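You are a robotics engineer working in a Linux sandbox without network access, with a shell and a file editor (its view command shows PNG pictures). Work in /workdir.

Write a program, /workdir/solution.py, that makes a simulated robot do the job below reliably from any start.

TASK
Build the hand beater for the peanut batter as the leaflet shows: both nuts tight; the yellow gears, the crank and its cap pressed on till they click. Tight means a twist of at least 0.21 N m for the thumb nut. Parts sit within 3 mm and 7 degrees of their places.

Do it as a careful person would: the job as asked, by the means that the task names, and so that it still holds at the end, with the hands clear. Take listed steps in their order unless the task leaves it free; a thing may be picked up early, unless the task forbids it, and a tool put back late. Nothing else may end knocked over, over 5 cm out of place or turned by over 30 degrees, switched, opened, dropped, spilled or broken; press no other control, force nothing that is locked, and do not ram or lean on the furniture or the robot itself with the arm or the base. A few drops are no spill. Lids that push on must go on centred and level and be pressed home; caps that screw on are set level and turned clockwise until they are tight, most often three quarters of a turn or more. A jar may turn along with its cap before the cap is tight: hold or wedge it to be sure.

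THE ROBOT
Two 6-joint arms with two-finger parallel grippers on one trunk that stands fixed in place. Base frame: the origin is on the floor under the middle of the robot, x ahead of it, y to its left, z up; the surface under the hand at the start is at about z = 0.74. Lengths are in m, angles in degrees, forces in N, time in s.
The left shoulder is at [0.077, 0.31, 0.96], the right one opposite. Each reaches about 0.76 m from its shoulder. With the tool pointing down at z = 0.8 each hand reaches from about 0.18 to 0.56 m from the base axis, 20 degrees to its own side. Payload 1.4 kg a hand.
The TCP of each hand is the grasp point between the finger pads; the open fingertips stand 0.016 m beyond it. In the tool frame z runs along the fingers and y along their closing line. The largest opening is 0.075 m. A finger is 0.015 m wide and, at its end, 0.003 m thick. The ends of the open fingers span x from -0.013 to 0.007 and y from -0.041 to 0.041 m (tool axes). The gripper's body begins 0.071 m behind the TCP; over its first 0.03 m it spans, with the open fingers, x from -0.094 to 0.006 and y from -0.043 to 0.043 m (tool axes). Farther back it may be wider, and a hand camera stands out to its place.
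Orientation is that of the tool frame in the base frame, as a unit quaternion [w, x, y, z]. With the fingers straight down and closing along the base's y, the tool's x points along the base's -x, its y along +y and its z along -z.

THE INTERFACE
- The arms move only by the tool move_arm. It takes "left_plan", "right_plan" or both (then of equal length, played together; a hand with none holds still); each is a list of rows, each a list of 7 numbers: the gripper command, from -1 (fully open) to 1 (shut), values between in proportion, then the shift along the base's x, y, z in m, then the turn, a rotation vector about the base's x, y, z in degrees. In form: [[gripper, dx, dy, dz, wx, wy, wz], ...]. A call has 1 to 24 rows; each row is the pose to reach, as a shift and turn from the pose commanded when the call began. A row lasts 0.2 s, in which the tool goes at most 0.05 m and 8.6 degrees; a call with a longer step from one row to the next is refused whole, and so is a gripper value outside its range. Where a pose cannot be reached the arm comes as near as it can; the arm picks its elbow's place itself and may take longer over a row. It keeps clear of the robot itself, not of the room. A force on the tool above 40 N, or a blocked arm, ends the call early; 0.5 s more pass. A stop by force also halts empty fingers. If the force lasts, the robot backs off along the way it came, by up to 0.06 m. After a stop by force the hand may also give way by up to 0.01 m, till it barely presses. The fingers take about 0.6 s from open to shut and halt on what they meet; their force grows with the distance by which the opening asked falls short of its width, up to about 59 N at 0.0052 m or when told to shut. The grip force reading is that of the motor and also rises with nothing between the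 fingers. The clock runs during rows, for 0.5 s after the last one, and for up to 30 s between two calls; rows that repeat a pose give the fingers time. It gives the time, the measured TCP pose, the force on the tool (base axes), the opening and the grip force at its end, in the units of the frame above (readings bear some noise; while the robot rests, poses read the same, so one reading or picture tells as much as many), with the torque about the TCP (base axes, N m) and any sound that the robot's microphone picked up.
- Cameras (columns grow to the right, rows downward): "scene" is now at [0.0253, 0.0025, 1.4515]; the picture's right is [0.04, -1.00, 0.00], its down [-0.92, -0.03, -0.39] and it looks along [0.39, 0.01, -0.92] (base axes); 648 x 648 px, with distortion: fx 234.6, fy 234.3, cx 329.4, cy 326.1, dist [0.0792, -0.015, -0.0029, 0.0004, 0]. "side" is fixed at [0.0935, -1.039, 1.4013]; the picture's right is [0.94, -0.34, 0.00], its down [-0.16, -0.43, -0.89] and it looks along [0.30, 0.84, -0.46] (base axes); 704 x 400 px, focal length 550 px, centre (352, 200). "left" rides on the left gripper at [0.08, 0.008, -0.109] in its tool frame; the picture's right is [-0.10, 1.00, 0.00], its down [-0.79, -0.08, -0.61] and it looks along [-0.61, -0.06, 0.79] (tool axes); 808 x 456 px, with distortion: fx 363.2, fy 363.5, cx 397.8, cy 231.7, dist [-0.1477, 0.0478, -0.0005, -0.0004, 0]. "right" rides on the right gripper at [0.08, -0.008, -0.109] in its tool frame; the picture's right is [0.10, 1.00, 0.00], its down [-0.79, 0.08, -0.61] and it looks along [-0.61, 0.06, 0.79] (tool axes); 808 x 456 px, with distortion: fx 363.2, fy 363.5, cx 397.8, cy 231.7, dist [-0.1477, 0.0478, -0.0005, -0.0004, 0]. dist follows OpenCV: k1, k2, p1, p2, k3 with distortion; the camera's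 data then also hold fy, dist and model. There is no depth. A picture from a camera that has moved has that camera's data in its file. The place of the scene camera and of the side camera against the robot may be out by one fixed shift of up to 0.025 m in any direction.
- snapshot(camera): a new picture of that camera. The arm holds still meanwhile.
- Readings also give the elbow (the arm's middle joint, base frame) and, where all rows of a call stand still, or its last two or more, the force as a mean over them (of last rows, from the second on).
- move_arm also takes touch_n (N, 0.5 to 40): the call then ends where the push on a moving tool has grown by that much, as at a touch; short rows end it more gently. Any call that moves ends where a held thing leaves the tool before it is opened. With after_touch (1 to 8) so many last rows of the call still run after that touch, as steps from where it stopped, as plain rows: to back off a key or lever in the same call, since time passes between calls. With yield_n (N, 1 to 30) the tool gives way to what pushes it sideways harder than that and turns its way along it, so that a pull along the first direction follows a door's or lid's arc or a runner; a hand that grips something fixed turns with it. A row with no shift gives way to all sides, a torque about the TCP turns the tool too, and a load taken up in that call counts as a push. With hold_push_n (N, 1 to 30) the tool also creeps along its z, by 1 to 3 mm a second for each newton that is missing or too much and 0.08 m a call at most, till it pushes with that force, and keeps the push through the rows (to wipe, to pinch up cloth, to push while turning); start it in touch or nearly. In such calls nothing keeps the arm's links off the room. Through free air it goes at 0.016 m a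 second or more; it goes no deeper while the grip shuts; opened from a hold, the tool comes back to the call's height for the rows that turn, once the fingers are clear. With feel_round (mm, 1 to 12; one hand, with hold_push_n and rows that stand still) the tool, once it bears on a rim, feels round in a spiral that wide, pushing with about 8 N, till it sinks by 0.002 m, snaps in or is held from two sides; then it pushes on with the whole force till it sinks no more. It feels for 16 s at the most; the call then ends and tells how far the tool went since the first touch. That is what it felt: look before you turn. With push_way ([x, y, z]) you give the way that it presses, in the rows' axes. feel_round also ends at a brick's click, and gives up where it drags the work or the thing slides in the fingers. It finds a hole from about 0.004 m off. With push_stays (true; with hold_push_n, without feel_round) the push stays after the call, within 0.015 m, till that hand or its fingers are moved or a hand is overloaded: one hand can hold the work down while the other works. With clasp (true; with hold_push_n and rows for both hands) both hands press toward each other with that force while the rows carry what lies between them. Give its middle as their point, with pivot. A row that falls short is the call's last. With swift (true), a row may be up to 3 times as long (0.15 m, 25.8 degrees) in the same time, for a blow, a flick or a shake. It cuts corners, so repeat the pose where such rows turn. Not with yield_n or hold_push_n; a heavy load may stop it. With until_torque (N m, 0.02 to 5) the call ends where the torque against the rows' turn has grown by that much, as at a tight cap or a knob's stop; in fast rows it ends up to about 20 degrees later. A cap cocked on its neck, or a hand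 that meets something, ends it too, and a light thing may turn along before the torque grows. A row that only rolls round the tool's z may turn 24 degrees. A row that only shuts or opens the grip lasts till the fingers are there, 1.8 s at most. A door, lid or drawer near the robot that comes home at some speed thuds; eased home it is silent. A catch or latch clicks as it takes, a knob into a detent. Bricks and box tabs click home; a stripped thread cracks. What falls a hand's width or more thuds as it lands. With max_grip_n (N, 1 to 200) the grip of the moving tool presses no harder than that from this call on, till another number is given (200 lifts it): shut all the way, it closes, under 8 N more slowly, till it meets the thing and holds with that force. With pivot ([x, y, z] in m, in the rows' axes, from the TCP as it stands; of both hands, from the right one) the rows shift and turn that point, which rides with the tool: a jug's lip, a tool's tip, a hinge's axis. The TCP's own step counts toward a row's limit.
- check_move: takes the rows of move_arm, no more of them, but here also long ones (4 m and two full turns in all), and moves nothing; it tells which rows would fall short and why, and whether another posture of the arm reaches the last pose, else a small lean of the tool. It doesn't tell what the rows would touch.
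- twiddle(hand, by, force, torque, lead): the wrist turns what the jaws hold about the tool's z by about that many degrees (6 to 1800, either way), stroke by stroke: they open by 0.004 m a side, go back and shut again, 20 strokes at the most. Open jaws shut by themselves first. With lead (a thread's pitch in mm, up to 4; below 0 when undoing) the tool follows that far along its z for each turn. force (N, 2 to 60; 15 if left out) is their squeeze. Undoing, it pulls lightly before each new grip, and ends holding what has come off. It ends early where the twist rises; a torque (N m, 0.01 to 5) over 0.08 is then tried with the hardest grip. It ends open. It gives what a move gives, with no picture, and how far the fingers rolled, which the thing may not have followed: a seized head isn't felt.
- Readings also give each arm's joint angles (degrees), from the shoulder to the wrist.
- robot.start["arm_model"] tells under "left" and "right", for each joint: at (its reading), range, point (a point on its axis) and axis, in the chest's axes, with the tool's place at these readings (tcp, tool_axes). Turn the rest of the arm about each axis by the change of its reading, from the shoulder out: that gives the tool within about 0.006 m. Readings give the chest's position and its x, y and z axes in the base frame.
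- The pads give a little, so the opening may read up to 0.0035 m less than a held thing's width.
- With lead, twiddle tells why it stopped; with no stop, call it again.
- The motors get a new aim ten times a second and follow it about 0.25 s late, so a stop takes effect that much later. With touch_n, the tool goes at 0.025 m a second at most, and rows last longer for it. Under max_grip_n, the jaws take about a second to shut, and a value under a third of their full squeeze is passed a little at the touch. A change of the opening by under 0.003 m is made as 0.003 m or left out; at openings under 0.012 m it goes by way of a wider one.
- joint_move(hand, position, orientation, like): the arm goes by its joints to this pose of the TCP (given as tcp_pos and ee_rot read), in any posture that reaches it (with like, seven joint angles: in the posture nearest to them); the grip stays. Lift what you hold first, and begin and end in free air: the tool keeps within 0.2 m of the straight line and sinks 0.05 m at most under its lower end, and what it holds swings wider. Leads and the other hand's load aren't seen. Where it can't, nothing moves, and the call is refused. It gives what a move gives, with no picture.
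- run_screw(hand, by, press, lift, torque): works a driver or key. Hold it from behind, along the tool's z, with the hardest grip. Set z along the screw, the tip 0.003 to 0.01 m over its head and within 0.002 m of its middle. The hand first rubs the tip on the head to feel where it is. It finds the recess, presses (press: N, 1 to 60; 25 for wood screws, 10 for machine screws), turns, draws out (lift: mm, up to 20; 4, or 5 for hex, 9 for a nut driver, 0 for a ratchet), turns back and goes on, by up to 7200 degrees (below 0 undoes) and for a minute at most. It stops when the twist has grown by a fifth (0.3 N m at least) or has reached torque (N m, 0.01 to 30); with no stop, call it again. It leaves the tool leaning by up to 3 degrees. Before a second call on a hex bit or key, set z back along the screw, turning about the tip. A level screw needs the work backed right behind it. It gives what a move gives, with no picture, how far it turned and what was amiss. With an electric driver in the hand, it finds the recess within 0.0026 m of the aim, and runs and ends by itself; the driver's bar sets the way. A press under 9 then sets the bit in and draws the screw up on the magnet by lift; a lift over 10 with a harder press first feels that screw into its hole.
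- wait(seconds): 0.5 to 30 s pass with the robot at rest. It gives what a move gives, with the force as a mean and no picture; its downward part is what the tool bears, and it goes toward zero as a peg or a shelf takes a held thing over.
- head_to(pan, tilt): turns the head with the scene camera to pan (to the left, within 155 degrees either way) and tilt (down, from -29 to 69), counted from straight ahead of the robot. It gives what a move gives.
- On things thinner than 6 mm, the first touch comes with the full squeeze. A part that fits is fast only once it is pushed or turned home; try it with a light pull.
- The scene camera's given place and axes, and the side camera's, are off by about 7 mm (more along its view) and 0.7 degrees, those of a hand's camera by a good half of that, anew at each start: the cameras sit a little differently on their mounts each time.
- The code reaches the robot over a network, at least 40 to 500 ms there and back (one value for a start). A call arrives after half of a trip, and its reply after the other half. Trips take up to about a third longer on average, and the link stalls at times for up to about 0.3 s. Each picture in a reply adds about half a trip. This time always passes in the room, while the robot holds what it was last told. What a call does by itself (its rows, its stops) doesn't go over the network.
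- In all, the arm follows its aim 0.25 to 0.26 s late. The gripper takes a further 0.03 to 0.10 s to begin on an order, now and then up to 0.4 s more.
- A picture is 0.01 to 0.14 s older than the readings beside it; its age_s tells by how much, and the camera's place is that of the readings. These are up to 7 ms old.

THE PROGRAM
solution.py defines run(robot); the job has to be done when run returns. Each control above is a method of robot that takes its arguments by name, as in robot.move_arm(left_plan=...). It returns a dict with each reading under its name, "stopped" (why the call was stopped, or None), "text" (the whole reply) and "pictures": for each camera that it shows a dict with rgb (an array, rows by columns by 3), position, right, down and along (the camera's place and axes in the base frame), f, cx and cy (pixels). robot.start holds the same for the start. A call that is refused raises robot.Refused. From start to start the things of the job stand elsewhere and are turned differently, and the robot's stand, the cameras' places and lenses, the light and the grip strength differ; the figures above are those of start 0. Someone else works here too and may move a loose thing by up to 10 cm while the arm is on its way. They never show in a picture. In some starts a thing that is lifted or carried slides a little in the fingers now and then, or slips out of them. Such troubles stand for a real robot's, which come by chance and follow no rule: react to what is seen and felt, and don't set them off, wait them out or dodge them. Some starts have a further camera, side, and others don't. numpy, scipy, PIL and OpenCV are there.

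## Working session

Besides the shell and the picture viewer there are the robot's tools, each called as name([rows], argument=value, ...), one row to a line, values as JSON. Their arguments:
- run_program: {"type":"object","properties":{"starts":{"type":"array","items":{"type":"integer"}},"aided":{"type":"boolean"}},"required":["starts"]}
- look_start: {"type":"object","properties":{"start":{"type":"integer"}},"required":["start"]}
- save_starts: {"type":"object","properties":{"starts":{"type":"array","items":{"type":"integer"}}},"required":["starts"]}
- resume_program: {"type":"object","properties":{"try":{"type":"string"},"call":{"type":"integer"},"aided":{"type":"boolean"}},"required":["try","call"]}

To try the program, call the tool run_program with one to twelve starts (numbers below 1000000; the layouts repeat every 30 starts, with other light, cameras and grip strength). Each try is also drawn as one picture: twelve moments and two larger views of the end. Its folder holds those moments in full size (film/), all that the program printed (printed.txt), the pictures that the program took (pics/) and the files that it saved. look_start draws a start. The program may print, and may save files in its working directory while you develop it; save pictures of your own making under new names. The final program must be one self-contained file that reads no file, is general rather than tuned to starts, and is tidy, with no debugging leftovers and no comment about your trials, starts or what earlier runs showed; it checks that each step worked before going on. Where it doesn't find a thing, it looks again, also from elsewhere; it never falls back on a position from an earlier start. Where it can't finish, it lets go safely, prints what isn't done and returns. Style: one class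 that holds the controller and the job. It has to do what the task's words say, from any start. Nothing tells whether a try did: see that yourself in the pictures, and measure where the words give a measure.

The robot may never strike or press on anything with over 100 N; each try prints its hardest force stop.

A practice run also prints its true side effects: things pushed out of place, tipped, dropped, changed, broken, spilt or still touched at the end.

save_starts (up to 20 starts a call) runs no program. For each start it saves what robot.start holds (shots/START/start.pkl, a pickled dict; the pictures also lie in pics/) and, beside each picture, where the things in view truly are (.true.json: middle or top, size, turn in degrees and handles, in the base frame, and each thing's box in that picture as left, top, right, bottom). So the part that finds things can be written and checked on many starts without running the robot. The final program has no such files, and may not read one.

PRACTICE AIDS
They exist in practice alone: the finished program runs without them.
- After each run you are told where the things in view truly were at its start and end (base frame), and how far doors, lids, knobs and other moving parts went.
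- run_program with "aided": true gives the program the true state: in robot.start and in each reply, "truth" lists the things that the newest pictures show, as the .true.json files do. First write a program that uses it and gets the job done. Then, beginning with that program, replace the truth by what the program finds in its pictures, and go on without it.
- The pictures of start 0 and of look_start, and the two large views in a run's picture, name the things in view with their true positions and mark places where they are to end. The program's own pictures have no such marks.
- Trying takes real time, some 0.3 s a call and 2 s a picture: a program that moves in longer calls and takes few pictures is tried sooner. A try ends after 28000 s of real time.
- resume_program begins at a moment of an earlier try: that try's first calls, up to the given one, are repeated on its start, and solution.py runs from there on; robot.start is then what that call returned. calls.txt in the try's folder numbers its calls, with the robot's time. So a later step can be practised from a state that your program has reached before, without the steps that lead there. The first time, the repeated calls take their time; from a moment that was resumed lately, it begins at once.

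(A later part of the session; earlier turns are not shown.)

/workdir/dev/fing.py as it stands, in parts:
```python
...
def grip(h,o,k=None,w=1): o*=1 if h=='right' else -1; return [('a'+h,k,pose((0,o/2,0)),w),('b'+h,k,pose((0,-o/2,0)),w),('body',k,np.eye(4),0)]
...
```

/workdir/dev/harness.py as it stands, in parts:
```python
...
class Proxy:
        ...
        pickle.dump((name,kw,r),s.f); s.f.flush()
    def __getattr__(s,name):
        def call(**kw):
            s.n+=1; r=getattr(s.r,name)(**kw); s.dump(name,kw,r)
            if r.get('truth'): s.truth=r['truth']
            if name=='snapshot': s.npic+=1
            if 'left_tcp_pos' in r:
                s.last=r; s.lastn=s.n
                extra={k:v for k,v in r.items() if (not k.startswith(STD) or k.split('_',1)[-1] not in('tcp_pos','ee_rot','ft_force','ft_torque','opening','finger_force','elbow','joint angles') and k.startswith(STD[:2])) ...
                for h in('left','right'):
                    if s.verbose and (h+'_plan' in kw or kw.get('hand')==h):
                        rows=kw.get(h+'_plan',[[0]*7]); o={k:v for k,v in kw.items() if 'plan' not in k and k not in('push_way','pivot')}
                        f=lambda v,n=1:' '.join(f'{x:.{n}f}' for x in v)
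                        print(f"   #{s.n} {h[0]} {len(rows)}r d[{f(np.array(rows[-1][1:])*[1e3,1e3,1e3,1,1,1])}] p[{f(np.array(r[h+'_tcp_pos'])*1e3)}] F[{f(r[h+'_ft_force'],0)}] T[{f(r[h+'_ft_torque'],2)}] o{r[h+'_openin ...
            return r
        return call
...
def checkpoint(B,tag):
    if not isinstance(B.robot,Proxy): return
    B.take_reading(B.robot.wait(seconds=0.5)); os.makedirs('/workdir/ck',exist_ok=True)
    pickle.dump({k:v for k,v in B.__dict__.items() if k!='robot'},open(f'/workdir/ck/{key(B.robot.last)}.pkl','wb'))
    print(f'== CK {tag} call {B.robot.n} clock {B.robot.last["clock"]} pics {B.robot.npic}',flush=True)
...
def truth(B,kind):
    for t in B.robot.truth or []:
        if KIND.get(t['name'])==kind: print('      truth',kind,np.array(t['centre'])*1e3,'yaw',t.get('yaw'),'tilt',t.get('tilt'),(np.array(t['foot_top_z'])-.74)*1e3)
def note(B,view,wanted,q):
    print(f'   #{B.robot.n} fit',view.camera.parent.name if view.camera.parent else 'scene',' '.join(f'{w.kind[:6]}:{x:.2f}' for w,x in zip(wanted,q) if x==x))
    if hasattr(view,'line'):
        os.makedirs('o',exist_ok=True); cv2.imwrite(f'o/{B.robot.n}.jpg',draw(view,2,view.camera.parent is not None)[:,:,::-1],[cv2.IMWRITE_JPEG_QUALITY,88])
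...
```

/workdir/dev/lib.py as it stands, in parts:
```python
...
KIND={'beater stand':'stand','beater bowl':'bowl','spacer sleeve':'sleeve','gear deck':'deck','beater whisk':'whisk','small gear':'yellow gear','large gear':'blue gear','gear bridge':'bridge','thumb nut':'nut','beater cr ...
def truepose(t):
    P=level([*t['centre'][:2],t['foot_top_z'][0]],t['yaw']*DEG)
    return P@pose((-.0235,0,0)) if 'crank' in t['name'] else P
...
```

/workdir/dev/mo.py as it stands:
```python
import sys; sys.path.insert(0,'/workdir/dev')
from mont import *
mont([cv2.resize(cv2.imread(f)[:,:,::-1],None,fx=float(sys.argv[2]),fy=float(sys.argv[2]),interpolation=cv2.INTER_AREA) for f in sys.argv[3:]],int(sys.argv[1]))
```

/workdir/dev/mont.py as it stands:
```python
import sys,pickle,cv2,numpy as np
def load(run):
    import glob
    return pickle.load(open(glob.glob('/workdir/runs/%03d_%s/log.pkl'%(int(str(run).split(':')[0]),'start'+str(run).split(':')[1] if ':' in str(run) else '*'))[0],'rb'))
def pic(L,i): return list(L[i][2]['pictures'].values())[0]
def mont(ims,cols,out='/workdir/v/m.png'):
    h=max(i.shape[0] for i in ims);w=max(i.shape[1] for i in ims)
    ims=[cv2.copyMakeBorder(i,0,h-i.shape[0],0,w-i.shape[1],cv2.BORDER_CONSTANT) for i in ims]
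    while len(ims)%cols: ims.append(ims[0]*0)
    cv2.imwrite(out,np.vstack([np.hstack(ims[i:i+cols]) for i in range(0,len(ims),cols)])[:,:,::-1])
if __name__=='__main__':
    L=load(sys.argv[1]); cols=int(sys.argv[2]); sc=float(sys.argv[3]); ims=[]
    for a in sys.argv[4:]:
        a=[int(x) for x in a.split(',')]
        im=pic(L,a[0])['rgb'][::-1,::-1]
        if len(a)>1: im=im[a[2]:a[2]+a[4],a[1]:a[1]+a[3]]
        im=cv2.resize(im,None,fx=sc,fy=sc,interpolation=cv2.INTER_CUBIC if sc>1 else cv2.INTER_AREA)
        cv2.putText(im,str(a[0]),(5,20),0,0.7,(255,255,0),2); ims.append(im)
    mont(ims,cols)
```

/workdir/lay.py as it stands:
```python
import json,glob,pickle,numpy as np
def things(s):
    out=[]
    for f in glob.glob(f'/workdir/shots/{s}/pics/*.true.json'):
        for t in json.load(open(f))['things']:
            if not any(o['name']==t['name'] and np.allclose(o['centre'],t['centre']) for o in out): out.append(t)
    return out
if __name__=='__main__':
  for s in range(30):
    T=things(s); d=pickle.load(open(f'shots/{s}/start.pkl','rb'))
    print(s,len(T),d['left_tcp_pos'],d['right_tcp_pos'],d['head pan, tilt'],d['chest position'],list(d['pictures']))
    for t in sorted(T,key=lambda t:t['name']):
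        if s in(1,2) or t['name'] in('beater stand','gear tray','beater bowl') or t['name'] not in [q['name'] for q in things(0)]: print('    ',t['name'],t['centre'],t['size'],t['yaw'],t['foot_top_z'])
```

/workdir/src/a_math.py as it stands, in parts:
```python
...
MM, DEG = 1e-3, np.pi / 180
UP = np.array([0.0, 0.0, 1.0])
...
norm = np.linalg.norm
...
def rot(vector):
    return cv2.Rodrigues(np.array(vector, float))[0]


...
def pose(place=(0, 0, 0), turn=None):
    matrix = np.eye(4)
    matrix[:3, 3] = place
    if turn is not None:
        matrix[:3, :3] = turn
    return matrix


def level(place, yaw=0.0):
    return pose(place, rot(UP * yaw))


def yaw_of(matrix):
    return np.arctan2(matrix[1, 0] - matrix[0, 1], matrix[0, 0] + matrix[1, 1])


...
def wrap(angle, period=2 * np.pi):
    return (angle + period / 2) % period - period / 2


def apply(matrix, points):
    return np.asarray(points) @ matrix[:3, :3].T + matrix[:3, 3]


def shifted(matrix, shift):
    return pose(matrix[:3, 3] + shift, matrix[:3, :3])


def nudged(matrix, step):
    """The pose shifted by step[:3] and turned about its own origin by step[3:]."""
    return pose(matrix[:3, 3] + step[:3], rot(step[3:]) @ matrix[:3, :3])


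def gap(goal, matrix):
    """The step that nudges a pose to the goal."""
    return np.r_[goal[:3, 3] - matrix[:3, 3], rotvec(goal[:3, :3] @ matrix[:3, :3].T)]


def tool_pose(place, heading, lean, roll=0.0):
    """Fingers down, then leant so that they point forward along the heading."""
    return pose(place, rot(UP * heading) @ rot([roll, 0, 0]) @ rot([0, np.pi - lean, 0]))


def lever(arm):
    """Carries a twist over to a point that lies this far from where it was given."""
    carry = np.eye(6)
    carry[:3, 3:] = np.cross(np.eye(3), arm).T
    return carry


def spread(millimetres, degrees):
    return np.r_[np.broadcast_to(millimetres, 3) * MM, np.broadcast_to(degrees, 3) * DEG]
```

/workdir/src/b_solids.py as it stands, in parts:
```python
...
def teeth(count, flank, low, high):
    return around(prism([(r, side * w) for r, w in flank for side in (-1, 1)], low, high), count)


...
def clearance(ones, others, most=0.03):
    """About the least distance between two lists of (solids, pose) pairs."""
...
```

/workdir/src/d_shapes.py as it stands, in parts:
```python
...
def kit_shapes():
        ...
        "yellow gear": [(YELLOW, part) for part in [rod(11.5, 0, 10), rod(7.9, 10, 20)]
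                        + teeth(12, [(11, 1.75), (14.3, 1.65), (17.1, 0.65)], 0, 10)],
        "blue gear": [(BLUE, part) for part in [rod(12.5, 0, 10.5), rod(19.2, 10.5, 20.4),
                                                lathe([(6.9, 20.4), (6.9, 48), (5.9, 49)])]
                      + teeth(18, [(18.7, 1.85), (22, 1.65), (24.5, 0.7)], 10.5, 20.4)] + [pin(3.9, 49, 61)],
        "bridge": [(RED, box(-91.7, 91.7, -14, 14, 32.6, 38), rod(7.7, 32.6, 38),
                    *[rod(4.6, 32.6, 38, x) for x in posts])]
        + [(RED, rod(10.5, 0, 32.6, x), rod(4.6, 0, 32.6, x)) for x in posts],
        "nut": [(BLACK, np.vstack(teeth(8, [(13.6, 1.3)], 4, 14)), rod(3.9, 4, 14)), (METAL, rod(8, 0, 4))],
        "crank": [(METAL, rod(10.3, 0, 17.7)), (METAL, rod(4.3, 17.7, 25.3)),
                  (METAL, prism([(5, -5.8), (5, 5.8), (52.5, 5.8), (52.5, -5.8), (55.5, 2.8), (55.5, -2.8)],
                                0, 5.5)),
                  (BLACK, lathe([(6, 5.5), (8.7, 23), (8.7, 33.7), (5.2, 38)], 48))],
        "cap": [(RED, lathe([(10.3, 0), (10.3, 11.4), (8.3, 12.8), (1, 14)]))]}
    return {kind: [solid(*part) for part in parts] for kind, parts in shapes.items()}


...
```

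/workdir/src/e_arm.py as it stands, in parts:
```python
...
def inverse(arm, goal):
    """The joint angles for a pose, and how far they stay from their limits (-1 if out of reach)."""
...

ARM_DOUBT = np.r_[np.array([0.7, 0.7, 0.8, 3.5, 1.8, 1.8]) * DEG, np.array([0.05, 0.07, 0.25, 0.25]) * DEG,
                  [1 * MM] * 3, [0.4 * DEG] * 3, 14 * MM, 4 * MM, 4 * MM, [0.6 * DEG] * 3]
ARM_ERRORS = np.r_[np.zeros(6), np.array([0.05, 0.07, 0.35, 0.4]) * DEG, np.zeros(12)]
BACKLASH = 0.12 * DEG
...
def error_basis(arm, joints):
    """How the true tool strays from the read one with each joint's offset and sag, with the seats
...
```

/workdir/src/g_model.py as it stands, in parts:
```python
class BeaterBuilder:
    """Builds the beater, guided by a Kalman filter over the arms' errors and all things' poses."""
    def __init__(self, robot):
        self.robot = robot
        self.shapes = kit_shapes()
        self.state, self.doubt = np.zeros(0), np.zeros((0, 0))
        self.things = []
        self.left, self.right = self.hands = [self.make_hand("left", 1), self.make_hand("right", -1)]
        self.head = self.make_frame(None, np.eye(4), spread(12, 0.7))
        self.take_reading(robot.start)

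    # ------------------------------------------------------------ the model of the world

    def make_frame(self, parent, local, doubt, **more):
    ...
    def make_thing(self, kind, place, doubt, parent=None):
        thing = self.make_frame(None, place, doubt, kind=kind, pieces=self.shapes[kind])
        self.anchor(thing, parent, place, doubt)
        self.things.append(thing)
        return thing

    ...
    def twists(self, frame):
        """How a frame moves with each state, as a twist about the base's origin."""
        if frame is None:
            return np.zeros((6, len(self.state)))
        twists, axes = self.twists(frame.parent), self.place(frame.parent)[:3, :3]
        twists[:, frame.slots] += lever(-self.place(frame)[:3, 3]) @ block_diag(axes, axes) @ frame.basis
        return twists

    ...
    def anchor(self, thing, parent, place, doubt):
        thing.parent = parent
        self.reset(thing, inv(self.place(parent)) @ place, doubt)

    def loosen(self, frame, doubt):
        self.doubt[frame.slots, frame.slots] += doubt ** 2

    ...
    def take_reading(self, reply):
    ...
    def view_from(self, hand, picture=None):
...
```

```bash
cd /workdir; python3 - <<'E'
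s=open('src/e_arm.py').read()
s=s.replace("np.array([0.05, 0.07, 0.25, 0.25])","np.array([0.05, 0.07, 0.25, 0.4])").replace("np.array([0.05, 0.07, 0.35, 0.4])","np.array([0.08, 0.13, 0.6, 1.2])")
open('src/e_arm.py','w').write(s)
E
cat > src/f_parts.py <<'E'


# ---------------------------------------------------------------- the parts and their places

def part(hold, width, seats, entry, period=0, flats=0, lift=15):
    """hold: where the pads go, ahead, inward and up from the foot. seats: along the stand and up.
    entry: how far above its seat it meets its mate. period, flats: its symmetry and that of its grip."""
    return Rec(hold=np.array(hold) * MM, width=width * MM, entry=entry * MM, lift=lift * MM,
               seats=[pose((x * MM, 0, z * MM)) for x, z in seats], period=period * DEG, flats=flats * DEG)


PARTS = {"bowl": part((0, 61, 50), 1, [(0, 12.2)], 6, lift=20),
         "sleeve": part((0, 0, 52), 18, [(80, 12.2), (-80, 12.2)], 125),
         "deck": part((0, 0, 18), 8, [(0, 78)], 59, period=180),
         "whisk": part((0, 0, 83), 8, [(37.5, 22), (-37.5, 22)], 64, lift=72),
         "yellow gear": part((0, 0, 19), 16, [(-37.5, 96), (37.5, 96)], 12, period=30),
         "blue gear": part((0, 0, 38), 14, [(0, 86)], 18, period=20),
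         "bridge": part((-10, 0, 29), 28, [(0, 86)], 51, period=180, flats=180),
         "nut": part((0, 0, 10.5), 26, [(-80, 124), (80, 124)], 13, flats=45),
         "crank": part((0, 0, 15), 20.6, [(0, 135)], 12, period=360),
         "cap": part((0, 0, 9.5), 20.6, [(0, 152.7)], 7.6)}
TABLE = 0.74
PAD = np.array([-2, 0, 9]) * MM


def grip_pose(kind, place, side, heading, lean):
    point = place[:3, 3] + rot(UP * heading) @ (PARTS[kind].hold * [1, -side, 1])
    return tool_pose(point, heading, lean) @ pose(-PAD)


def snapped(angle, phase, period):
    """The angle nearest to this one among phase plus any number of periods."""
    return angle + wrap(phase - angle, period) if period else angle
E
cat > src/i_motion.py <<'E'

    # ------------------------------------------------------------ moving

    def reading_at(self, hand, goal):
        """What a hand reads when it truly is at the goal, and how freely the arm reaches that."""
        errors = self.state[hand.slots]
        joints, spare = inverse(hand.arm, nudged(goal, -hand.basis @ errors))
        return nudged(goal, -error_basis(hand.arm, joints) @ errors), spare

    def play(self, hand, path, **options):
        origin = hand.local
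        for first in range(0, len(path), 24):
            poses = path[first:first + 24]
            rows = [[hand.grip, *(gap(read, origin) / spread(1000, 1)).tolist()] for read in poses]
            reply = self.take_reading(self.robot.move_arm(**{hand.name + "_plan": rows}, **options))
            origin = poses[-1]
            if reply["stopped"]:
                break
        return reply

    def move(self, hand, *goals, pace=1.0, **options):
        path = [hand.local]
        for goal in goals:
            last = path[-1]
            step = gap(self.reading_at(hand, goal)[0], last)
            count = int(max(norm(step[:3]) / 0.035, norm(step[3:]) / (8 * DEG)) / pace) + 1
            path += [nudged(last, step * (k + 1) / count) for k in range(count)]
        return self.play(hand, path[1:], **options)

    def settle(self, hand, goal, aside=0.7, height=1.0):
        """Works the hand onto the goal against the joints' friction."""
        for _ in range(7):
            miss = gap(goal, self.place(hand))
            if norm(miss[:2]) < aside * MM and abs(miss[2]) < height * MM and norm(miss[3:]) < 0.6 * DEG:
                break
            self.play(hand, [nudged(hand.local, 0.7 * np.clip(miss, -spread(20, 4), spread(20, 4)))])

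    def set_grip(self, hand, opening, **options):
        hand.grip = float(np.clip(1 - opening / 0.0375, -1, 1))
        return self.play(hand, [hand.local] * 2, **options)

    def within_reach(self, hand, goal):
        """The goal, leant forward as far as the arm needs it."""
        for _ in range(10):
            if self.reading_at(hand, goal)[1] > 4 * DEG:
                break
            goal = goal @ pose(turn=rot([0, -5 * DEG, 0]))
        return goal

    def travel(self, hand, goal, height=0.93):
        """Up, across above everything on the table, and down to the goal."""
        ends = [shifted(end, UP * max(0, height - end[2, 3])) for end in (self.place(hand), goal)]
        middle = nudged(ends[0], gap(ends[1], ends[0]) / 2)
        return self.move(hand, *[self.within_reach(hand, way) for way in (ends[0], middle, ends[1])], goal)

    def gripper_at(self, hand, place, opening):
        return [(hand.pieces, place)] + [(finger.pieces, place @ pose((0, way * opening / 2, 0)))
                                         for finger, way in zip(hand.fingers, (-hand.side, hand.side))]

    def ease(self, hand, goal, rise, opening, ignored):
        """At most 1: how freely a hand reaches a pose and rises from it, and how clear it stays."""
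        spare = min(self.reading_at(hand, shifted(goal, UP * up))[1] for up in {0, rise})
        if spare < 0:
            return -9.0
        others = [(thing.pieces, self.place(thing)) for thing in self.things if thing is not ignored]
        room = clearance(self.gripper_at(hand, goal, opening), others, 8 * MM)
        return min(spare / (10 * DEG), 1) + (room - 8 * MM) / (12 * MM)

    def plan(self, hand, thing, seat):
        """The lean of the hand, and its headings when it takes a part and when it sets it down."""
        spec, place, plans = PARTS[thing.kind], self.place(thing), []
        grid = -hand.side * np.radians(np.arange(-30, 106, 15))
        for lean in np.radians([25, 30, 35, 40, 45, 52, 60]):
            @cache
            def rating(setting, heading):
                where, rise = (seat, spec.entry + 8 * MM) if setting else (place, spec.lift)
                goal = grip_pose(thing.kind, where, hand.side, heading, lean)
                natural = np.arctan2(*(goal[:2, 3] - hand.arm.points[0, :2])[::-1])
                return self.ease(hand, goal, rise, spec.width + 16 * MM, thing) - 0.15 * abs(heading - natural)

            for taking in {round(snapped(heading, yaw_of(place), spec.flats), 3) for heading in grid}:
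                for heading in grid:
                    setting = snapped(heading, taking + yaw_of(seat) - yaw_of(place), spec.period)
                    rated = round(setting, 3) if spec.period > 1 else heading
                    plans.append((rating(False, taking) + rating(True, rated) - lean, lean, taking, setting))
        print("   plan", thing.kind, hand.name, round(max(plans)[0] + max(plans)[1], 2), np.degrees(max(plans)[1:]))  # DEV
        return max(plans)[1:]
E
sed -i '1i from functools import cache' src/a_math.py
python3 - <<'E'
s=open('/workdir/src/d_shapes.py').read()
s=s.replace("np.vstack(teeth(8, [(13.6, 1.3)], 4, 14))","np.vstack(teeth(8, [(13.06, 4)], 4, 14))")
open('/workdir/src/d_shapes.py','w').write(s)
E
cat > dev/t6.py <<'E'
from lib import *
for s in map(int,sys.argv[1:]):
    B=BeaterBuilder(Rec(start=pickle.load(open(f'/workdir/shots/{s}/start.pkl','rb'))))
    for t in lay.things(s):
        x=B.make_thing(KIND[t['name']],truepose(t),U)
        if t['name']=='whisk tray': B.make_thing('rack',truepose(t),U)
    S=B.place([t for t in B.things if t.kind=='stand'][0]); print(s,S[:2,3],yaw_of(S)/DEG); t0=time.time()
    for k,sp in PARTS.items():
        for th,seat in zip([t for t in B.things if t.kind==k],sp.seats):
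            h=B.left if B.place(th)[1,3]>0 else B.right
            B.plan(h,th,S@seat); B.anchor(th,None,S@seat,U)
    print(time.time()-t0)
E
python3 - <<'E'
import sys; sys.path.insert(0,'/workdir')
import lay
print([(s,*t['centre'][:2],t['yaw']) for s in range(30) for t in lay.things(s) if t['name']=='beater stand'])
E
cd dev; python3 t6.py 0 1
```

```text
[(0, 0.506, 0.018, -82.0), (1, 0.474, 0.078, -85.0), (2, 0.488, 0.082, -95.0), (3, 0.459, 0.072, -91.0), (4, 0.463, 0.064, -81.0), (5, 0.498, 0.076, -94.0), (6, 0.46, 0.094, -84.0), (7, 0.486, 0.039, -91.0), (8, 0.467, 0.077, -83.0), (9, 0.504, 0.038, -81.0), (10, 0.451, 0.059, -90.0), (11, 0.488, 0.058, -90.0), (12, 0.491, 0.046, -94.0), (13, 0.478, 0.004, -86.0), (14, 0.463, 0.058, -90.0), (15, 0.495, 0.06, -88.0), (16, 0.482, 0.011, -90.0), (17, 0.507, 0.073, -75.0), (18, 0.499, 0.077, -101.0), (19, 0.473, 0.087, -83.0), (20, 0.481, 0.066, -92.0), (21, 0.501, 0.05, -88.0), (22, 0.497, 0.053, -87.0), (23, 0.498, 0.076, -108.0), (24, 0.493, 0.06, -100.0), (25, 0.497, 0.075, -98.0), (26, 0.506, 0.073, -69.0), (27, 0.495, 0.057, -96.0), (28, 0.495, 0.061, -88.0), (29, 0.494, 0.028, -97.0)]
0 [0.51 0.02] -82.0
   plan bowl left 1.97 [ 25.  -0. -45.]
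   plan sleeve left 1.26 [ 35.   -15.01 -60.  ]
   plan sleeve left 1.61 [ 25.   -15.01 -75.  ]
   plan deck right 1.94 [25.   15.01 24.01]
   plan whisk left 1.98 [ 25.  -0. -30.]
   plan whisk left 1.95 [ 25.   -15.01 -15.  ]
   plan yellow gear right 1.39 [25.   15.01 54.01]
   plan yellow gear right 1.41 [25.   15.01 24.01]
   plan blue gear right 1.98 [25.   15.01 24.01]
   plan bridge right 0.99 [40.   88.98 97.98]
   plan nut right 0.2 [30.   -0.97 45.  ]
   plan nut right 0.37 [25.   -0.97 90.  ]
   plan crank right 1.04 [25.   15.01 24.01]
   plan cap right 0.61 [ 25.   -15.01  30.  ]
10.745189189910889
1 [0.47 0.08] -85.0
   plan bowl left 1.98 [ 25.  -0. -30.]
   plan sleeve left 1.64 [ 25.  -0. -75.]
   plan sleeve left 1.59 [ 25.  -0. -75.]
   plan deck right 1.93 [25.   30.02 35.02]
   plan whisk left 1.98 [ 25.  -0. -30.]
   plan whisk left 1.97 [ 25.  -0. -15.]
   plan yellow gear right 1.4 [30.   30.02 35.02]
   plan yellow gear right 1.36 [25.   30.02 35.02]
   plan blue gear right 1.98 [25.   30.02 35.02]
   plan bridge right 1.04 [35.   90.01 95.01]
   plan nut right 0.2 [45.   90.01 90.  ]
   plan nut right 0.33 [ 25.   -44.98  90.  ]
   plan crank right 0.97 [25.   30.02 35.02]
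   plan cap right 0.6 [30.  0. 45.]
10.637262344360352
```

```bash
cd /workdir; python3 dev/mont.py 4 2 2 30,220,200,380,200 34,220,200,380,200
```

```text
(no output)
```

View /workdir/v/m.png

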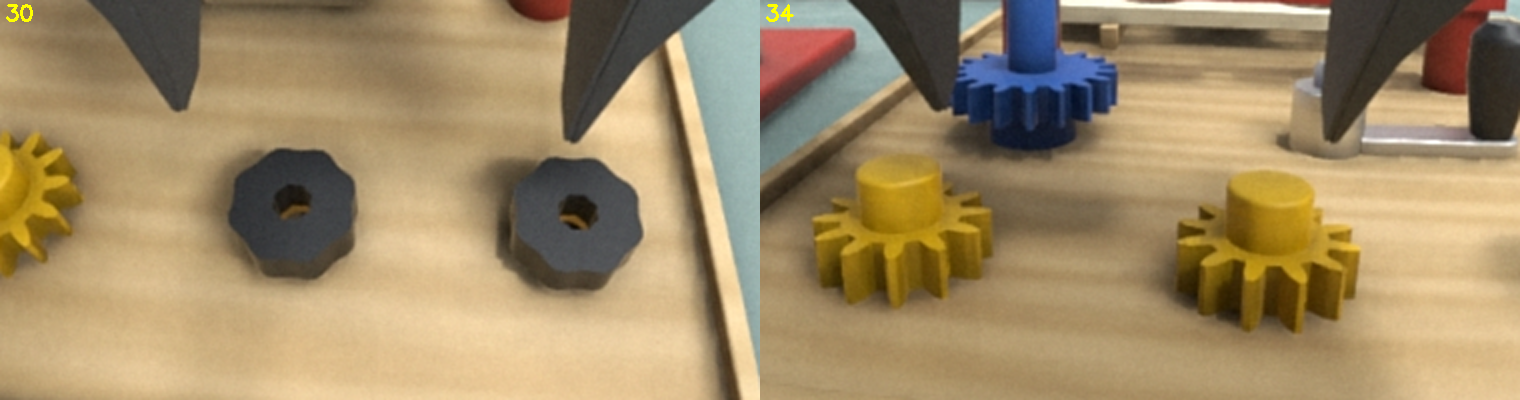

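```bash
cd /workdir; python3 - <<'E'
s=open('/workdir/src/d_shapes.py').read()
s=s.replace("""np.vstack(teeth(8, [(13.06, 4)], 4, 14)), rod(3.9, 4, 14)), (METAL""","""np.vstack(teeth(16, [(13.6, 1.3)], 4, 14)[1::2]), rod(3.9, 4, 14)),
                (METAL""")
open('/workdir/src/d_shapes.py','w').write(s)
s=open('/workdir/dev/lib.py').read()
s=s.replace("t['yaw']*DEG)","(t['yaw']+22.5*('nut' in t['name']))*DEG)")
open('/workdir/dev/lib.py','w').write(s)
s=open('/workdir/src/i_motion.py').read()
s=s.replace("self.gripper_at(hand, goal, opening)","self.gripper_at(hand, shifted(goal, UP * 4 * MM), opening)")
open('/workdir/src/i_motion.py','w').write(s)
E
cat > src/j_job.py <<'E'

    # ------------------------------------------------------------ handling

    def other(self, hand):
        return self.right if hand is self.left else self.left

    def look(self, hand):
        view = self.view_from(hand)
        wanted = self.things + self.left.fingers + self.right.fingers
        for thing in self.things:
            self.loosen(thing, spread([0.05, 0.05, 0], [0, 0, 0.03]))
        shares = self.fit(view, wanted)
        self.note(view, wanted, shares)  # DEV
        for thing, share in zip(wanted, shares):
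            thing.seen = share
        return view

    def viewpoint(self, hand, target, heading, slope, distance):
        """The pose from which a hand's camera looks down at the target, past the fingers."""
        turn = tool_pose((0, 0, 0), heading, 69 * DEG - slope)
        eye = target - distance * rot(UP * heading) @ [np.cos(slope), 0, -np.sin(slope)]
        return shifted(turn, eye - apply(turn, MOUNTS[hand.name][:3, 3]))

    def watch(self, hand, target, across):
        heading = np.clip(-hand.side * (across - hand.side * np.pi / 2), 15 * DEG, 75 * DEG) * -hand.side
        self.travel(hand, self.viewpoint(hand, target, heading, 27 * DEG, 0.27))

    def pick(self, hand, thing, lean, heading):
        spec = PARTS[thing.kind]

        def goal(up=0.0):
            place = self.place(thing)
            return shifted(grip_pose(thing.kind, place, hand.side, snapped(heading, yaw_of(place), spec.flats), lean),
                           UP * up)

        hand.grip = 1 - (spec.width + 22 * MM) / 0.0375
        self.travel(hand, goal(45 * MM))
        self.look(hand)
        self.move(hand, goal(12 * MM), pace=0.3)
        self.look(hand)
        self.move(hand, goal(), pace=0.1)
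        self.settle(hand, goal())
        self.look(hand)
        before = self.place(thing)
        print("   grasp miss", gap(goal(), self.place(hand)) / spread(1, 1))  # DEV
        self.set_grip(hand, 0)
        self.anchor(thing, hand, before, spread(1.5, 2))
        self.move(hand, shifted(self.place(hand), UP * (spec.lift + 10 * MM)), pace=0.25)
        self.look(hand)
        print("   in hand", self.state[thing.slots] / spread(1, 1))  # DEV
        self.truth(thing.kind)  # DEV

    def carrying(self, thing, place):
        """The pose of the hand that brings the thing in it to this place."""
        return place @ inv(self.place(thing)) @ self.place(thing.parent)

    def bring(self, hand, thing, seat, heading):
        spec = PARTS[thing.kind]
        ahead = -self.place(hand)[:3, 0]
        yaw = yaw_of(self.place(thing)) + heading - np.arctan2(ahead[1], ahead[0]) - yaw_of(self.place(self.stand))
        thing.seat = seat @ level((0, 0, 0), snapped(yaw, 0, spec.period))
        self.travel(hand, self.over(thing, spec.entry + 15 * MM), TABLE + 0.165 + spec.hold[2])
        for up in (8, 4):
            self.loosen(thing, spread(0.3, 0.5))
            self.look(hand)
            self.look(self.other(hand))
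            self.report(thing)  # DEV
            self.move(hand, self.over(thing, spec.entry + up * MM), pace=0.1)
            self.settle(hand, self.over(thing, spec.entry + up * MM))

    def over(self, thing, up):
        return self.carrying(thing, shifted(self.place(self.stand) @ thing.seat, UP * up))

    def off_seat(self, thing):
        return gap(self.place(thing), self.place(self.stand) @ thing.seat)
E
cat >> dev/harness.py <<'E'
def report(B,t):
    J=lever(B.place(t)[:3,3])@(B.twists(t)-B.twists(B.stand))
    print('   off seat',t.kind,B.off_seat(t)/U,'sd',np.sqrt(np.diag(J@B.doubt@J.T))/U); B.truth(t.kind)
BeaterBuilder.report=report
def aided_init(B):
    seen={}
    for h in B.hands: B.fit(B.view_from(h,B.robot.start['pictures'][h.name]),h.fingers)
    for h in B.hands: B.travel(h,B.viewpoint(h,np.array([.48,.04+h.side*.2,.76]),-h.side*30*DEG,52*DEG,.36))
    B.robot.snapshot(camera='scene')
    for t in B.robot.start['truth']+B.robot.truth: seen[t['name'],*np.round(t['centre'],2)]=t
    for t in seen.values():
        k=KIND[t['name']]; x=B.make_thing(k,truepose(t),spread([1,1,.1],[.05,.05,1.5]))
        if t['name']=='whisk tray': B.make_thing('rack',truepose(t),U)
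        if k=='stand': B.stand=x
    print([t.kind for t in B.things])
    for h in B.hands: B.look(h)
E
cat > dev/exp.py <<'E'
from harness import *
def loose(B,k): return [t for t in B.things if t.kind==k and t.parent is None]
def fetch(B,k,i):
    sp=PARTS[k]; th=loose(B,k)[0]; seat=sp.seats[i]; h=B.left if B.place(th)[1,3]>0 else B.right
    S=B.place(B.stand)@seat
    lean,a,b=B.plan(h,th,S)
    B.pick(h,th,lean,a)
    B.watch(B.other(h),S[:3,3]+UP*sp.entry,b)
    B.bring(h,th,seat,b); B.checkpoint(f'over {k} {i}')
    return h,th
def both(B,h,th):
    B.loosen(th,spread(.5,1)); B.loosen(B.stand,spread([.5,.5,0],[0,0,.2])); B.look(h); B.look(B.other(h)); B.report(th)
def release(B,h,th):
    B.set_grip(h,PARTS[th.kind].width+14*MM); B.anchor(th,B.stand,B.place(B.stand)@th.seat,spread(1,[1,1,4]))
    B.move(h,shifted(B.place(h),UP*.04),pace=.3); both(B,h,th); B.truth('stand'); B.checkpoint('done '+th.kind)
def main(B):
    aided_init(B)
    for k in('bowl','sleeve','deck','whisk'):
        for i in range(len(PARTS[k].seats)):
            h,th=fetch(B,k,i); both(B,h,th)
            B.move(h,B.over(th,-2*MM),pace=.14,touch_n=8); both(B,h,th)
            if B.off_seat(th)[2]>4*MM: return
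            release(B,h,th)
E
```

```text
(no output)
```

run_program(starts=[0], aided=true)

```text
start 0: the program ran to its end; ended at 55 s after 45 calls; force stops 0; side effects: beat bowl is still touched; picture: runs/006_start0/film.png
truly, at the start (base frame, m): beater stand middle [0.506, 0.018, 0.808], turned -82.0 degrees; beater bowl middle [0.412, 0.319, 0.778], turned -89.0 degrees; gear deck middle [0.608, -0.248, 0.771], turned -91.0 degrees; spacer sleeve middle [0.508, 0.215, 0.781], turned -89.0 degrees; beater whisk middle [0.598, 0.281, 0.795], turned -89.0 degrees; spacer sleeve middle [0.448, 0.215, 0.781], turned -89.0 degrees; beater whisk middle [0.598, 0.216, 0.795], turned -89.0 degrees; large gear middle [0.465, -0.182, 0.778], turned -91.0 degrees; gear bridge middle [0.533, -0.247, 0.767], turned -91.0 degrees; small gear middle [0.391, -0.171, 0.758], turned -91.0 degrees; thumb nut middle [0.389, -0.311, 0.755], turned -91.0 degrees; small gear middle [0.39, -0.241, 0.758], turned -91.0 degrees; thumb nut middle [0.388, -0.371, 0.755], turned -91.0 degrees; beater crank middle [0.464, -0.29, 0.767], turned -91.0 degrees; hub cap middle [0.463, -0.372, 0.755], turned -91.0 degrees; gear tray middle [0.499, -0.267, 0.749], turned -91.0 degrees
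truly, at the end (base frame, m): beater stand middle [0.506, 0.018, 0.808], turned -82.0 degrees; beater bowl middle [0.498, 0.052, 0.928], turned -129.0 degrees; gear deck middle [0.608, -0.248, 0.771], turned -91.0 degrees; spacer sleeve middle [0.508, 0.215, 0.781], turned -89.0 degrees; beater whisk middle [0.598, 0.281, 0.795], turned -89.0 degrees; spacer sleeve middle [0.448, 0.215, 0.781], turned -89.0 degrees; beater whisk middle [0.598, 0.216, 0.795], turned -89.0 degrees; large gear middle [0.465, -0.182, 0.778], turned -91.0 degrees; gear bridge middle [0.533, -0.247, 0.767], turned -91.0 degrees; small gear middle [0.391, -0.171, 0.758], turned -91.0 degrees; thumb nut middle [0.389, -0.311, 0.755], turned -91.0 degrees; small gear middle [0.39, -0.241, 0.758], turned -91.0 degrees; thumb nut middle [0.388, -0.371, 0.755], turned -91.0 degrees; beater crank middle [0.464, -0.29, 0.767], turned -91.0 degrees; hub cap middle [0.463, -0.372, 0.755], turned -91.0 degrees; gear tray middle [0.499, -0.267, 0.749], turned -91.0 degrees
 -2] T[-0.07 -0.01 0.03] o4.3/59  {'left hand out of reach, approached as far as the arm can': 'row 1 (row 1: the arm would meet the other arm; short by 0.021 m and 3.0 degrees)'}
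   #36 l 1r d[2.7 -14.0 -14.0 0.7 -0.4 -2.8] p[453.8 -8.5 968.9] F[-3 2 -2] T[-0.07 -0.01 0.00] o4.3/59  {'left hand out of reach, approached as far as the arm can': 'row 1 (row 1: the arm would meet the other arm; short by 0.02 m and 3.0 degrees)'}
   #37 l 1r d[2.7 -14.0 -14.0 0.7 -0.4 -2.8] p[453.8 -8.5 968.9] F[-2 2 -2] T[-0.10 -0.01 -0.01] o4.3/59  {'left hand out of reach, approached as far as the arm can': 'row 1 (row 1: the arm would meet the other arm; short by 0.02 m and 3.0 degrees)'}
   #38 l 1r d[2.7 -14.0 -14.0 0.7 -0.4 -2.8] p[453.8 -8.5 968.9] F[-2 2 -2] T[-0.07 0.00 0.05] o4.3/59  {'left hand out of reach, approached as far as the arm can': 'row 1 (row 1: the arm would meet the other arm; short by 0.02 m and 3.0 degrees)'}
== CK over bowl 0 call 39 clock 50.0 pics 11
   #40 fit left stand:0.54 bowl:0.73 deck:0.72 blue g:0.51 bridge:0.73 nut:0.22 yellow:0.37 tray:0.59 finger:0.72 finger:0.43 finger:0.58 finger:0.53
   #41 fit right stand:0.61 bowl:0.67 deck:0.74 sleeve:0.79 whisk:0.56 sleeve:0.73 whisk:0.59 bridge:0.79 tray:0.60 tray:0.50 rack:0.58 finger:0.14 finger:0.70 finger:0.77
   off seat bowl [ -8.13  32.6  146.3   -1.04   0.57   4.8 ] sd [0.29 0.25 0.18 0.13 0.13 0.75]
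      truth bowl [498.  52. 928.] yaw -129.0 tilt 1 [156. 220.]
   #42 l 24r d[2.7 -23.6 -112.0 0.9 -0.5 -3.5] p[453.8 -8.6 968.9] F[-3 2 -2] T[-0.09 -0.03 0.05] o4.3/59 {'touch_n': 8} {'left hand out of reach, approached as far as the arm can': 'row 1 (row 1: the arm would meet the other arm; short by 0.005 m and 0.0 degrees)'}
   #43 l 8r d[0.9 -7.9 -37.3 0.3 -0.2 -1.2] p[453.8 -8.6 968.9] F[-2 3 -1] T[-0.08 0.03 0.00] o4.3/60 {'touch_n': 8} {'left hand out of reach, approached as far as the arm can': 'row 1 (row 1: the arm would meet the other arm; short by 0.005 m and 0.0 degrees)'}
   #44 fit left stand:0.54 bowl:0.74 deck:0.73 blue g:0.53 bridge:0.74 nut:0.22 yellow:0.32 tray:0.51 finger:0.72 finger:0.44 finger:0.53 finger:0.54
   #45 fit right stand:0.62 bowl:0.68 deck:0.74 sleeve:0.79 whisk:0.56 sleeve:0.72 whisk:0.60 bridge:0.79 tray:0.60 tray:0.50 rack:0.61 finger:0.12 finger:0.69 finger:0.77
   off seat bowl [ -8.07  32.53 146.22  -1.03   0.56   4.86] sd [0.29 0.25 0.17 0.13 0.13 0.76]
      truth bowl [498.  52. 928.] yaw -129.0 tilt 1 [156. 220.]
real 65 cpu 6 calls 45 pics 15
```

```bash
cd /workdir; head -42 runs/006_start0/printed.txt | cut -c1-210; ls runs/006_start0 runs/006_start0/film; python3 dev/mo.py 2 0.5 runs/006_start0/o/4[01].jpg
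```

```text
   #1 l 8r d[120.2 -166.4 -12.8 -5.1 -18.4 -29.6] p[379.1 291.5 968.9] F[-2 1 -2] T[0.03 -0.01 0.02] o75.0/0  
   #2 r 8r d[73.7 -81.3 9.3 4.1 -18.5 29.8] p[382.5 -205.9 966.7] F[1 0 0] T[-0.01 0.05 -0.03] o75.0/0  
['stand', 'bowl', 'deck', 'sleeve', 'whisk', 'sleeve', 'whisk', 'blue gear', 'bridge', 'yellow gear', 'nut', 'yellow gear', 'nut', 'crank', 'cap', 'tray', 'tray', 'rack']
   #4 fit left stand:0.71 bowl:0.72 deck:0.42 sleeve:0.71 sleeve:0.70 whisk:0.71 blue g:0.51 bridge:0.66 yellow:0.42 nut:0.57 yellow:0.44 nut:0.52 crank:0.59 tray:0.49 tray:0.61 rack:0.62 finger:0.67 finger:0.7
   #5 fit right stand:0.64 bowl:0.61 deck:0.78 sleeve:0.67 sleeve:0.67 blue g:0.53 bridge:0.79 yellow:0.20 crank:0.61 tray:0.68 tray:0.53 rack:0.45 finger:0.78 finger:0.67 finger:0.73 finger:0.72
   plan bowl left 1.97 [ 25.  -0. -45.]
   #6 l 8r d[32.9 -38.9 -107.7 -3.7 -12.2 28.4] p[417.2 249.2 863.6] F[-1 -0 2] T[-0.03 0.10 -0.01] o22.5/0  
   #7 fit left stand:0.68 bowl:0.68 deck:0.70 sleeve:0.63 whisk:0.70 sleeve:0.66 whisk:0.49 tray:0.40 tray:0.58 rack:0.70 finger:0.59 finger:0.67
   #8 l 4r d[-7.7 4.6 -35.1 0.0 0.8 0.5] p[408.9 253.7 830.3] F[-5 -0 1] T[0.05 -0.11 0.08] o22.5/0  
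   #9 fit left stand:0.67 bowl:0.68 deck:0.71 whisk:0.69 sleeve:0.70 whisk:0.56 tray:0.38 tray:0.57 rack:0.75 finger:0.61 finger:0.55
   #10 l 4r d[0.5 0.8 -13.4 -0.1 -0.0 0.1] p[408.8 254.2 815.1] F[0 -0 1] T[0.04 0.09 0.05] o22.5/0  
   #11 fit left stand:0.67 bowl:0.71 deck:0.71 whisk:0.70 sleeve:0.70 whisk:0.55 tray:0.46 tray:0.58 rack:0.72 finger:0.61 finger:0.52
   grasp miss [ 0.33  0.22  1.39 -0.11 -0.22  0.08]
   #12 l 2r d[0.0 0.0 0.0 0.0 0.0 0.0] p[410.7 255.4 815.8] F[-0 -1 3] T[0.47 0.29 0.16] o4.7/59  
   #13 l 4r d[0.2 -0.2 30.1 -0.0 -0.0 -0.0] p[404.4 256.5 837.3] F[3 -1 -3] T[-0.01 -0.06 0.03] o4.3/59  
   #14 fit left stand:0.68 bowl:0.71 deck:0.71 sleeve:0.63 sleeve:0.68 tray:0.46 tray:0.66 rack:0.62 finger:0.62 finger:0.47
   in hand [-0.43 -5.4   3.94  3.45 -0.36 -2.39]
      truth bowl [406. 318. 795.] yaw -90.0 tilt 4 [19. 91.]
   #15 r 10r d[46.9 158.4 -110.1 14.1 -20.7 16.4] p[431.3 -51.7 861.7] F[-1 0 4] T[-0.12 0.16 -0.07] o75.0/0  
   #16 l 18r d[54.2 -295.7 4.5 4.4 -3.4 -44.2] p[453.6 -8.1 968.7] F[-2 3 -2] T[-0.13 0.02 0.04] o4.3/59  {'left hand out of reach, approached as far as the arm can': 'row 14 (row 14: the arm would meet the oth
   #17 fit left stand:0.56 bowl:0.73 deck:0.72 blue g:0.50 bridge:0.72 nut:0.21 yellow:0.29 tray:0.61 finger:0.72 finger:0.44 finger:0.58 finger:0.56
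   #18 fit right stand:0.61 bowl:0.64 deck:0.72 sleeve:0.80 whisk:0.56 sleeve:0.72 whisk:0.55 bridge:0.78 tray:0.63 tray:0.49 rack:0.56 finger:0.20 finger:0.70 finger:0.74
   off seat bowl [ -8.38  33.24 146.48  -0.88   0.48   4.93] sd [0.32 0.26 0.23 0.13 0.14 0.68]
      truth bowl [498.  52. 928.] yaw -129.0 tilt 1 [157. 220.]
   #19 l 24r d[2.4 -19.0 -80.0 0.6 -0.4 -2.9] p[453.6 -8.2 968.8] F[-3 2 -2] T[-0.10 -0.04 0.00] o4.3/59  {'left hand out of reach, approached as far as the arm can': 'row 1 (row 1: the arm would meet the other
   #20 l 16r d[1.6 -12.7 -53.3 0.4 -0.3 -1.9] p[453.7 -8.2 968.8] F[-2 2 -3] T[-0.14 0.01 0.00] o4.3/59  {'left hand out of reach, approached as far as the arm can': 'row 2 (row 2: the arm would meet the other 
   #21 l 1r d[2.8 -14.0 -14.0 0.7 -0.3 -2.8] p[453.7 -8.2 968.8] F[-3 2 -3] T[-0.07 0.03 0.07] o4.3/59  {'left hand out of reach, approached as far as the arm can': 'row 1 (row 1: the arm would meet the other a
   #22 l 1r d[2.8 -14.0 -14.0 0.7 -0.3 -2.8] p[453.7 -8.3 968.9] F[-2 3 -3] T[-0.11 -0.02 0.02] o4.3/59  {'left hand out of reach, approached as far as the arm can': 'row 1 (row 1: the arm would meet the other 
   #23 l 1r d[2.8 -14.0 -14.0 0.7 -0.3 -2.8] p[453.7 -8.3 968.9] F[-3 2 -3] T[-0.16 -0.05 -0.01] o4.3/58  {'left hand out of reach, approached as far as the arm can': 'row 1 (row 1: the arm would meet the other
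   #24 l 1r d[2.8 -14.0 -14.0 0.7 -0.3 -2.8] p[453.7 -8.3 968.9] F[-2 2 -2] T[-0.10 -0.01 0.02] o4.3/59  {'left hand out of reach, approached as far as the arm can': 'row 1 (row 1: the arm would meet the other 
   #25 l 1r d[2.8 -14.0 -14.0 0.7 -0.3 -2.8] p[453.7 -8.3 968.9] F[-3 3 -2] T[-0.10 0.00 0.03] o4.3/59  {'left hand out of reach, approached as far as the arm can': 'row 1 (row 1: the arm would meet the other a
   #26 l 1r d[2.8 -14.0 -14.0 0.7 -0.3 -2.8] p[453.7 -8.3 968.9] F[-2 2 -2] T[-0.08 -0.01 0.01] o4.3/59  {'left hand out of reach, approached as far as the arm can': 'row 1 (row 1: the arm would meet the other 
   #27 l 1r d[2.8 -14.0 -14.0 0.7 -0.3 -2.8] p[453.7 -8.4 968.9] F[-2 3 -2] T[-0.06 0.01 0.01] o4.3/59  {'left hand out of reach, approached as far as the arm can': 'row 1 (row 1: the arm would meet the other a
   #28 fit left stand:0.56 bowl:0.73 deck:0.72 blue g:0.51 bridge:0.72 nut:0.24 yellow:0.34 tray:0.57 finger:0.74 finger:0.43 finger:0.59 finger:0.53
   #29 fit right stand:0.62 bowl:0.66 deck:0.73 sleeve:0.78 whisk:0.54 sleeve:0.71 whisk:0.52 bridge:0.79 tray:0.59 tray:0.49 rack:0.59 finger:0.14 finger:0.70 finger:0.77
   off seat bowl [ -8.27  32.86 146.4   -1.02   0.56   4.88] sd [0.27 0.23 0.19 0.13 0.13 0.64]
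      truth bowl [498.  52. 928.] yaw -129.0 tilt 1 [156. 220.]
   #30 l 24r d[2.2 -18.5 -80.4 0.7 -0.4 -2.8] p[453.7 -8.4 968.9] F[-2 3 -2] T[-0.07 -0.04 0.02] o4.3/59  {'left hand out of reach, approached as far as the arm can': 'row 1 (row 1: the arm would meet the other
   #31 l 17r d[1.6 -13.1 -57.0 0.5 -0.3 -2.0] p[453.7 -8.4 968.9] F[-2 2 -2] T[-0.10 0.02 0.03] o4.3/59  {'left hand out of reach, approached as far as the arm can': 'row 1 (row 1: the arm would meet the other 
   #32 l 1r d[2.8 -14.0 -14.0 0.7 -0.4 -2.8] p[453.7 -8.4 968.9] F[-2 2 -2] T[-0.06 -0.02 0.04] o4.3/59  {'left hand out of reach, approached as far as the arm can': 'row 1 (row 1: the arm would meet the other 
   #33 l 1r d[2.8 -14.0 -14.0 0.7 -0.4 -2.8] p[453.8 -8.5 968.9] F[-2 2 -3] T[-0.12 0.00 0.04] o4.3/59  {'left hand out of reach, approached as far as the arm can': 'row 1 (row 1: the arm would meet the other a
   #34 l 1r d[2.7 -14.0 -14.0 0.7 -0.4 -2.8] p[453.8 -8.5 968.9] F[-2 2 -2] T[-0.08 -0.01 0.03] o4.3/59  {'left hand out of reach, approached as far as the arm can': 'row 1 (row 1: the arm would meet the other 
runs/006_start0:
calls.txt
film
film.png
log.pk
o
pics
printed.txt
solution.py

runs/006_start0/film:
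00_0s.png
01_5s.png
02_5s.png
03_11s.png
04_16s.png
05_23s.png
06_29s.png
07_35s.png
08_40s.png
09_46s.png
10_51s.png
11_55s.png
```

View /workdir/v/m.png

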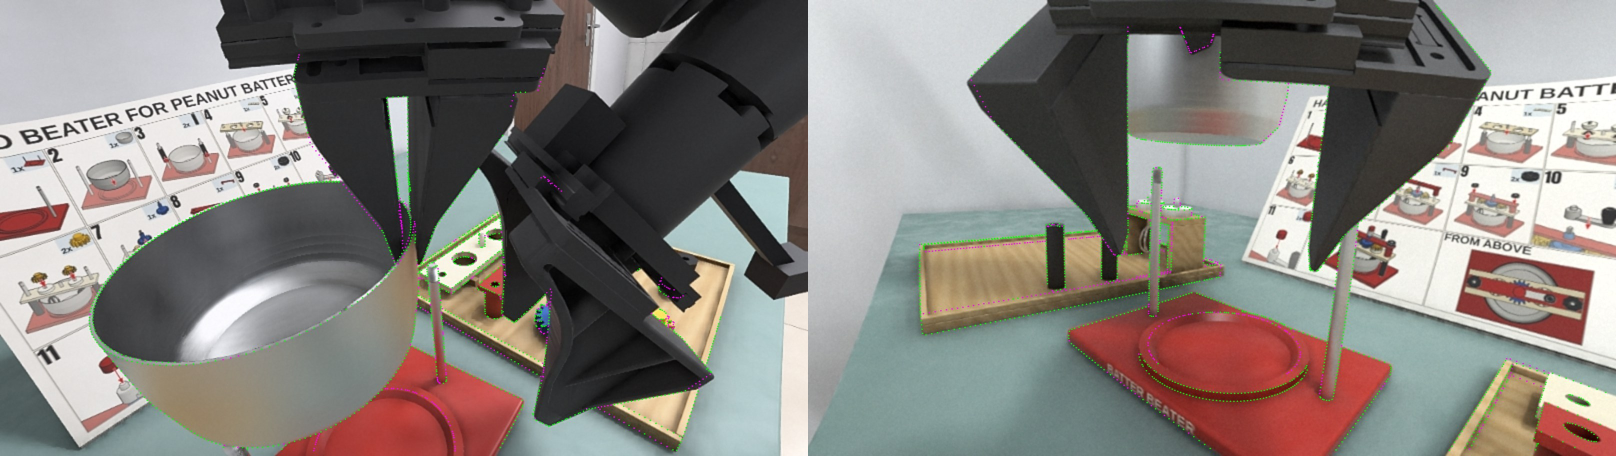

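```bash
cd /workdir; python3 - <<'E'
s=open('src/j_job.py').read()
a=s.index("    def watch"); b=s.index("    def pick")
s=s[:a]+'''    def watch(self, hand, target, work):
        """Sets a hand's camera to see the target from the side, clear of the other hand at its work."""
        heading = -hand.side * np.clip(np.pi / 2 - hand.side * heading_of(work), 10 * DEG, 70 * DEG)
        worker = [body for up in (-0.04, 0, 0.04, 0.08)
                  for body in self.gripper_at(self.other(hand), shifted(work, UP * up), 0.04)]
        for distance in np.arange(0.27, 0.42, 0.015):
            goal = self.viewpoint(hand, target, heading, 27 * DEG, distance)
            if clearance(self.gripper_at(hand, goal, 0.075), worker, 0.06) >= 0.05:
                break
        print("   watch", heading / DEG, distance)  # DEV
        hand.grip = -1.0
        self.travel(hand, goal)

'''+s[b:]
s=s.replace('''        ahead = -self.place(hand)[:3, 0]
        yaw = yaw_of(self.place(thing)) + heading - np.arctan2(ahead[1], ahead[0]) - yaw_of''','''        yaw = yaw_of(self.place(thing)) + heading - heading_of(self.place(hand)) - yaw_of''')
open('src/j_job.py','w').write(s)
s=open('src/a_math.py').read()
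s=s.replace('''def lever(arm)''','''def heading_of(tool):
    return np.arctan2(-tool[0, 1], tool[1, 1])


def lever(arm)''')
open('src/a_math.py','w').write(s)
s=open('src/i_motion.py').read()
a=s.index("    def play"); b=s.index("    def within_reach")
s=s[:a]+'''    def play(self, hand, path, **options):
        for first in range(0, len(path), 24):
            aims = path[first:first + 24]
            rows = [[hand.grip, *(gap(aim, hand.aim) / spread(1000, 1)).tolist()] for aim in aims]
            reply = self.take_reading(self.robot.move_arm(**{hand.name + "_plan": rows}, **options))
            short = reply["stopped"] or any("out of reach" in key for key in reply)
            hand.aim = hand.local if short or "hold_push_n" in options else aims[-1]
            self.robot.tell(hand)  # DEV
            if short:
                break
        return reply

    def move(self, hand, *goals, pace=1.0, **options):
        path = [hand.aim]
        for goal in goals:
            last = path[-1]
            step = gap(self.reading_at(hand, goal)[0], last)
            count = int(max(norm(step[:3]) / 0.035, norm(step[3:]) / (8 * DEG)) / pace) + 1
            path += [nudged(last, step * (k + 1) / count) for k in range(count)]
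        return self.play(hand, path[1:], **options)

    def settle(self, hand, goal, aside=0.7, height=1.0):
        """Works the hand onto the goal against the joints' friction."""
        for _ in range(7):
            miss = gap(goal, self.place(hand))
            if norm(miss[:2]) < aside * MM and abs(miss[2]) < height * MM and norm(miss[3:]) < 0.6 * DEG:
                break
            self.play(hand, [nudged(hand.aim, 0.7 * np.clip(miss, -spread(20, 4), spread(20, 4)))])

    def set_grip(self, hand, opening, **options):
        hand.grip = float(np.clip(1 - opening / 0.0375, -1, 1))
        return self.play(hand, [hand.aim] * 2, **options)

'''+s[b:]
open('src/i_motion.py','w').write(s)
s=open('src/g_model.py').read()
s=s.replace("        self.take_reading(robot.start)\n","        self.take_reading(robot.start)\n        for hand in self.hands:\n            hand.aim = hand.local\n")
open('src/g_model.py','w').write(s)
s=open('dev/harness.py').read()
s=s.replace("""print(f"   #{s.n} {h[0]}""","""s.line=(f"   #{s.n} {h[0]}""").replace("""p[{f(np.array(r[h+'_tcp_pos'])*1e3)}] F""","""z{r[h+'_tcp_pos'][2]*1e3:.1f} F""")
s=s.replace("    def __getattr__(s,name):","""    def tell(s,h):
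        if s.verbose: print(s.line[0],'lag['+' '.join(f'{x:.1f}' for x in gap(h.local,h.aim)/U)+']',*s.line[1:])
    def __getattr__(s,name):""")
s=s.replace("""' '.join(f'{w.kind[:6]}:{x:.2f}' for w,x in zip(wanted,q) if x==x))""","""' '.join(f'{w.kind[:3]}{x*100:.0f}' for w,x in zip(wanted,q) if x==x and (w.parent is not None or w.kind=='stand' or x<.3)))""")
open('dev/harness.py','w').write(s)
s=open('dev/exp.py').read()
s=s.replace("S[:3,3]+UP*sp.entry,b)","S[:3,3]+UP*sp.entry,grip_pose(k,shifted(S,UP*sp.entry),h.side,b,lean))")
open('dev/exp.py','w').write(s)
E
```

```text
(no output)
```

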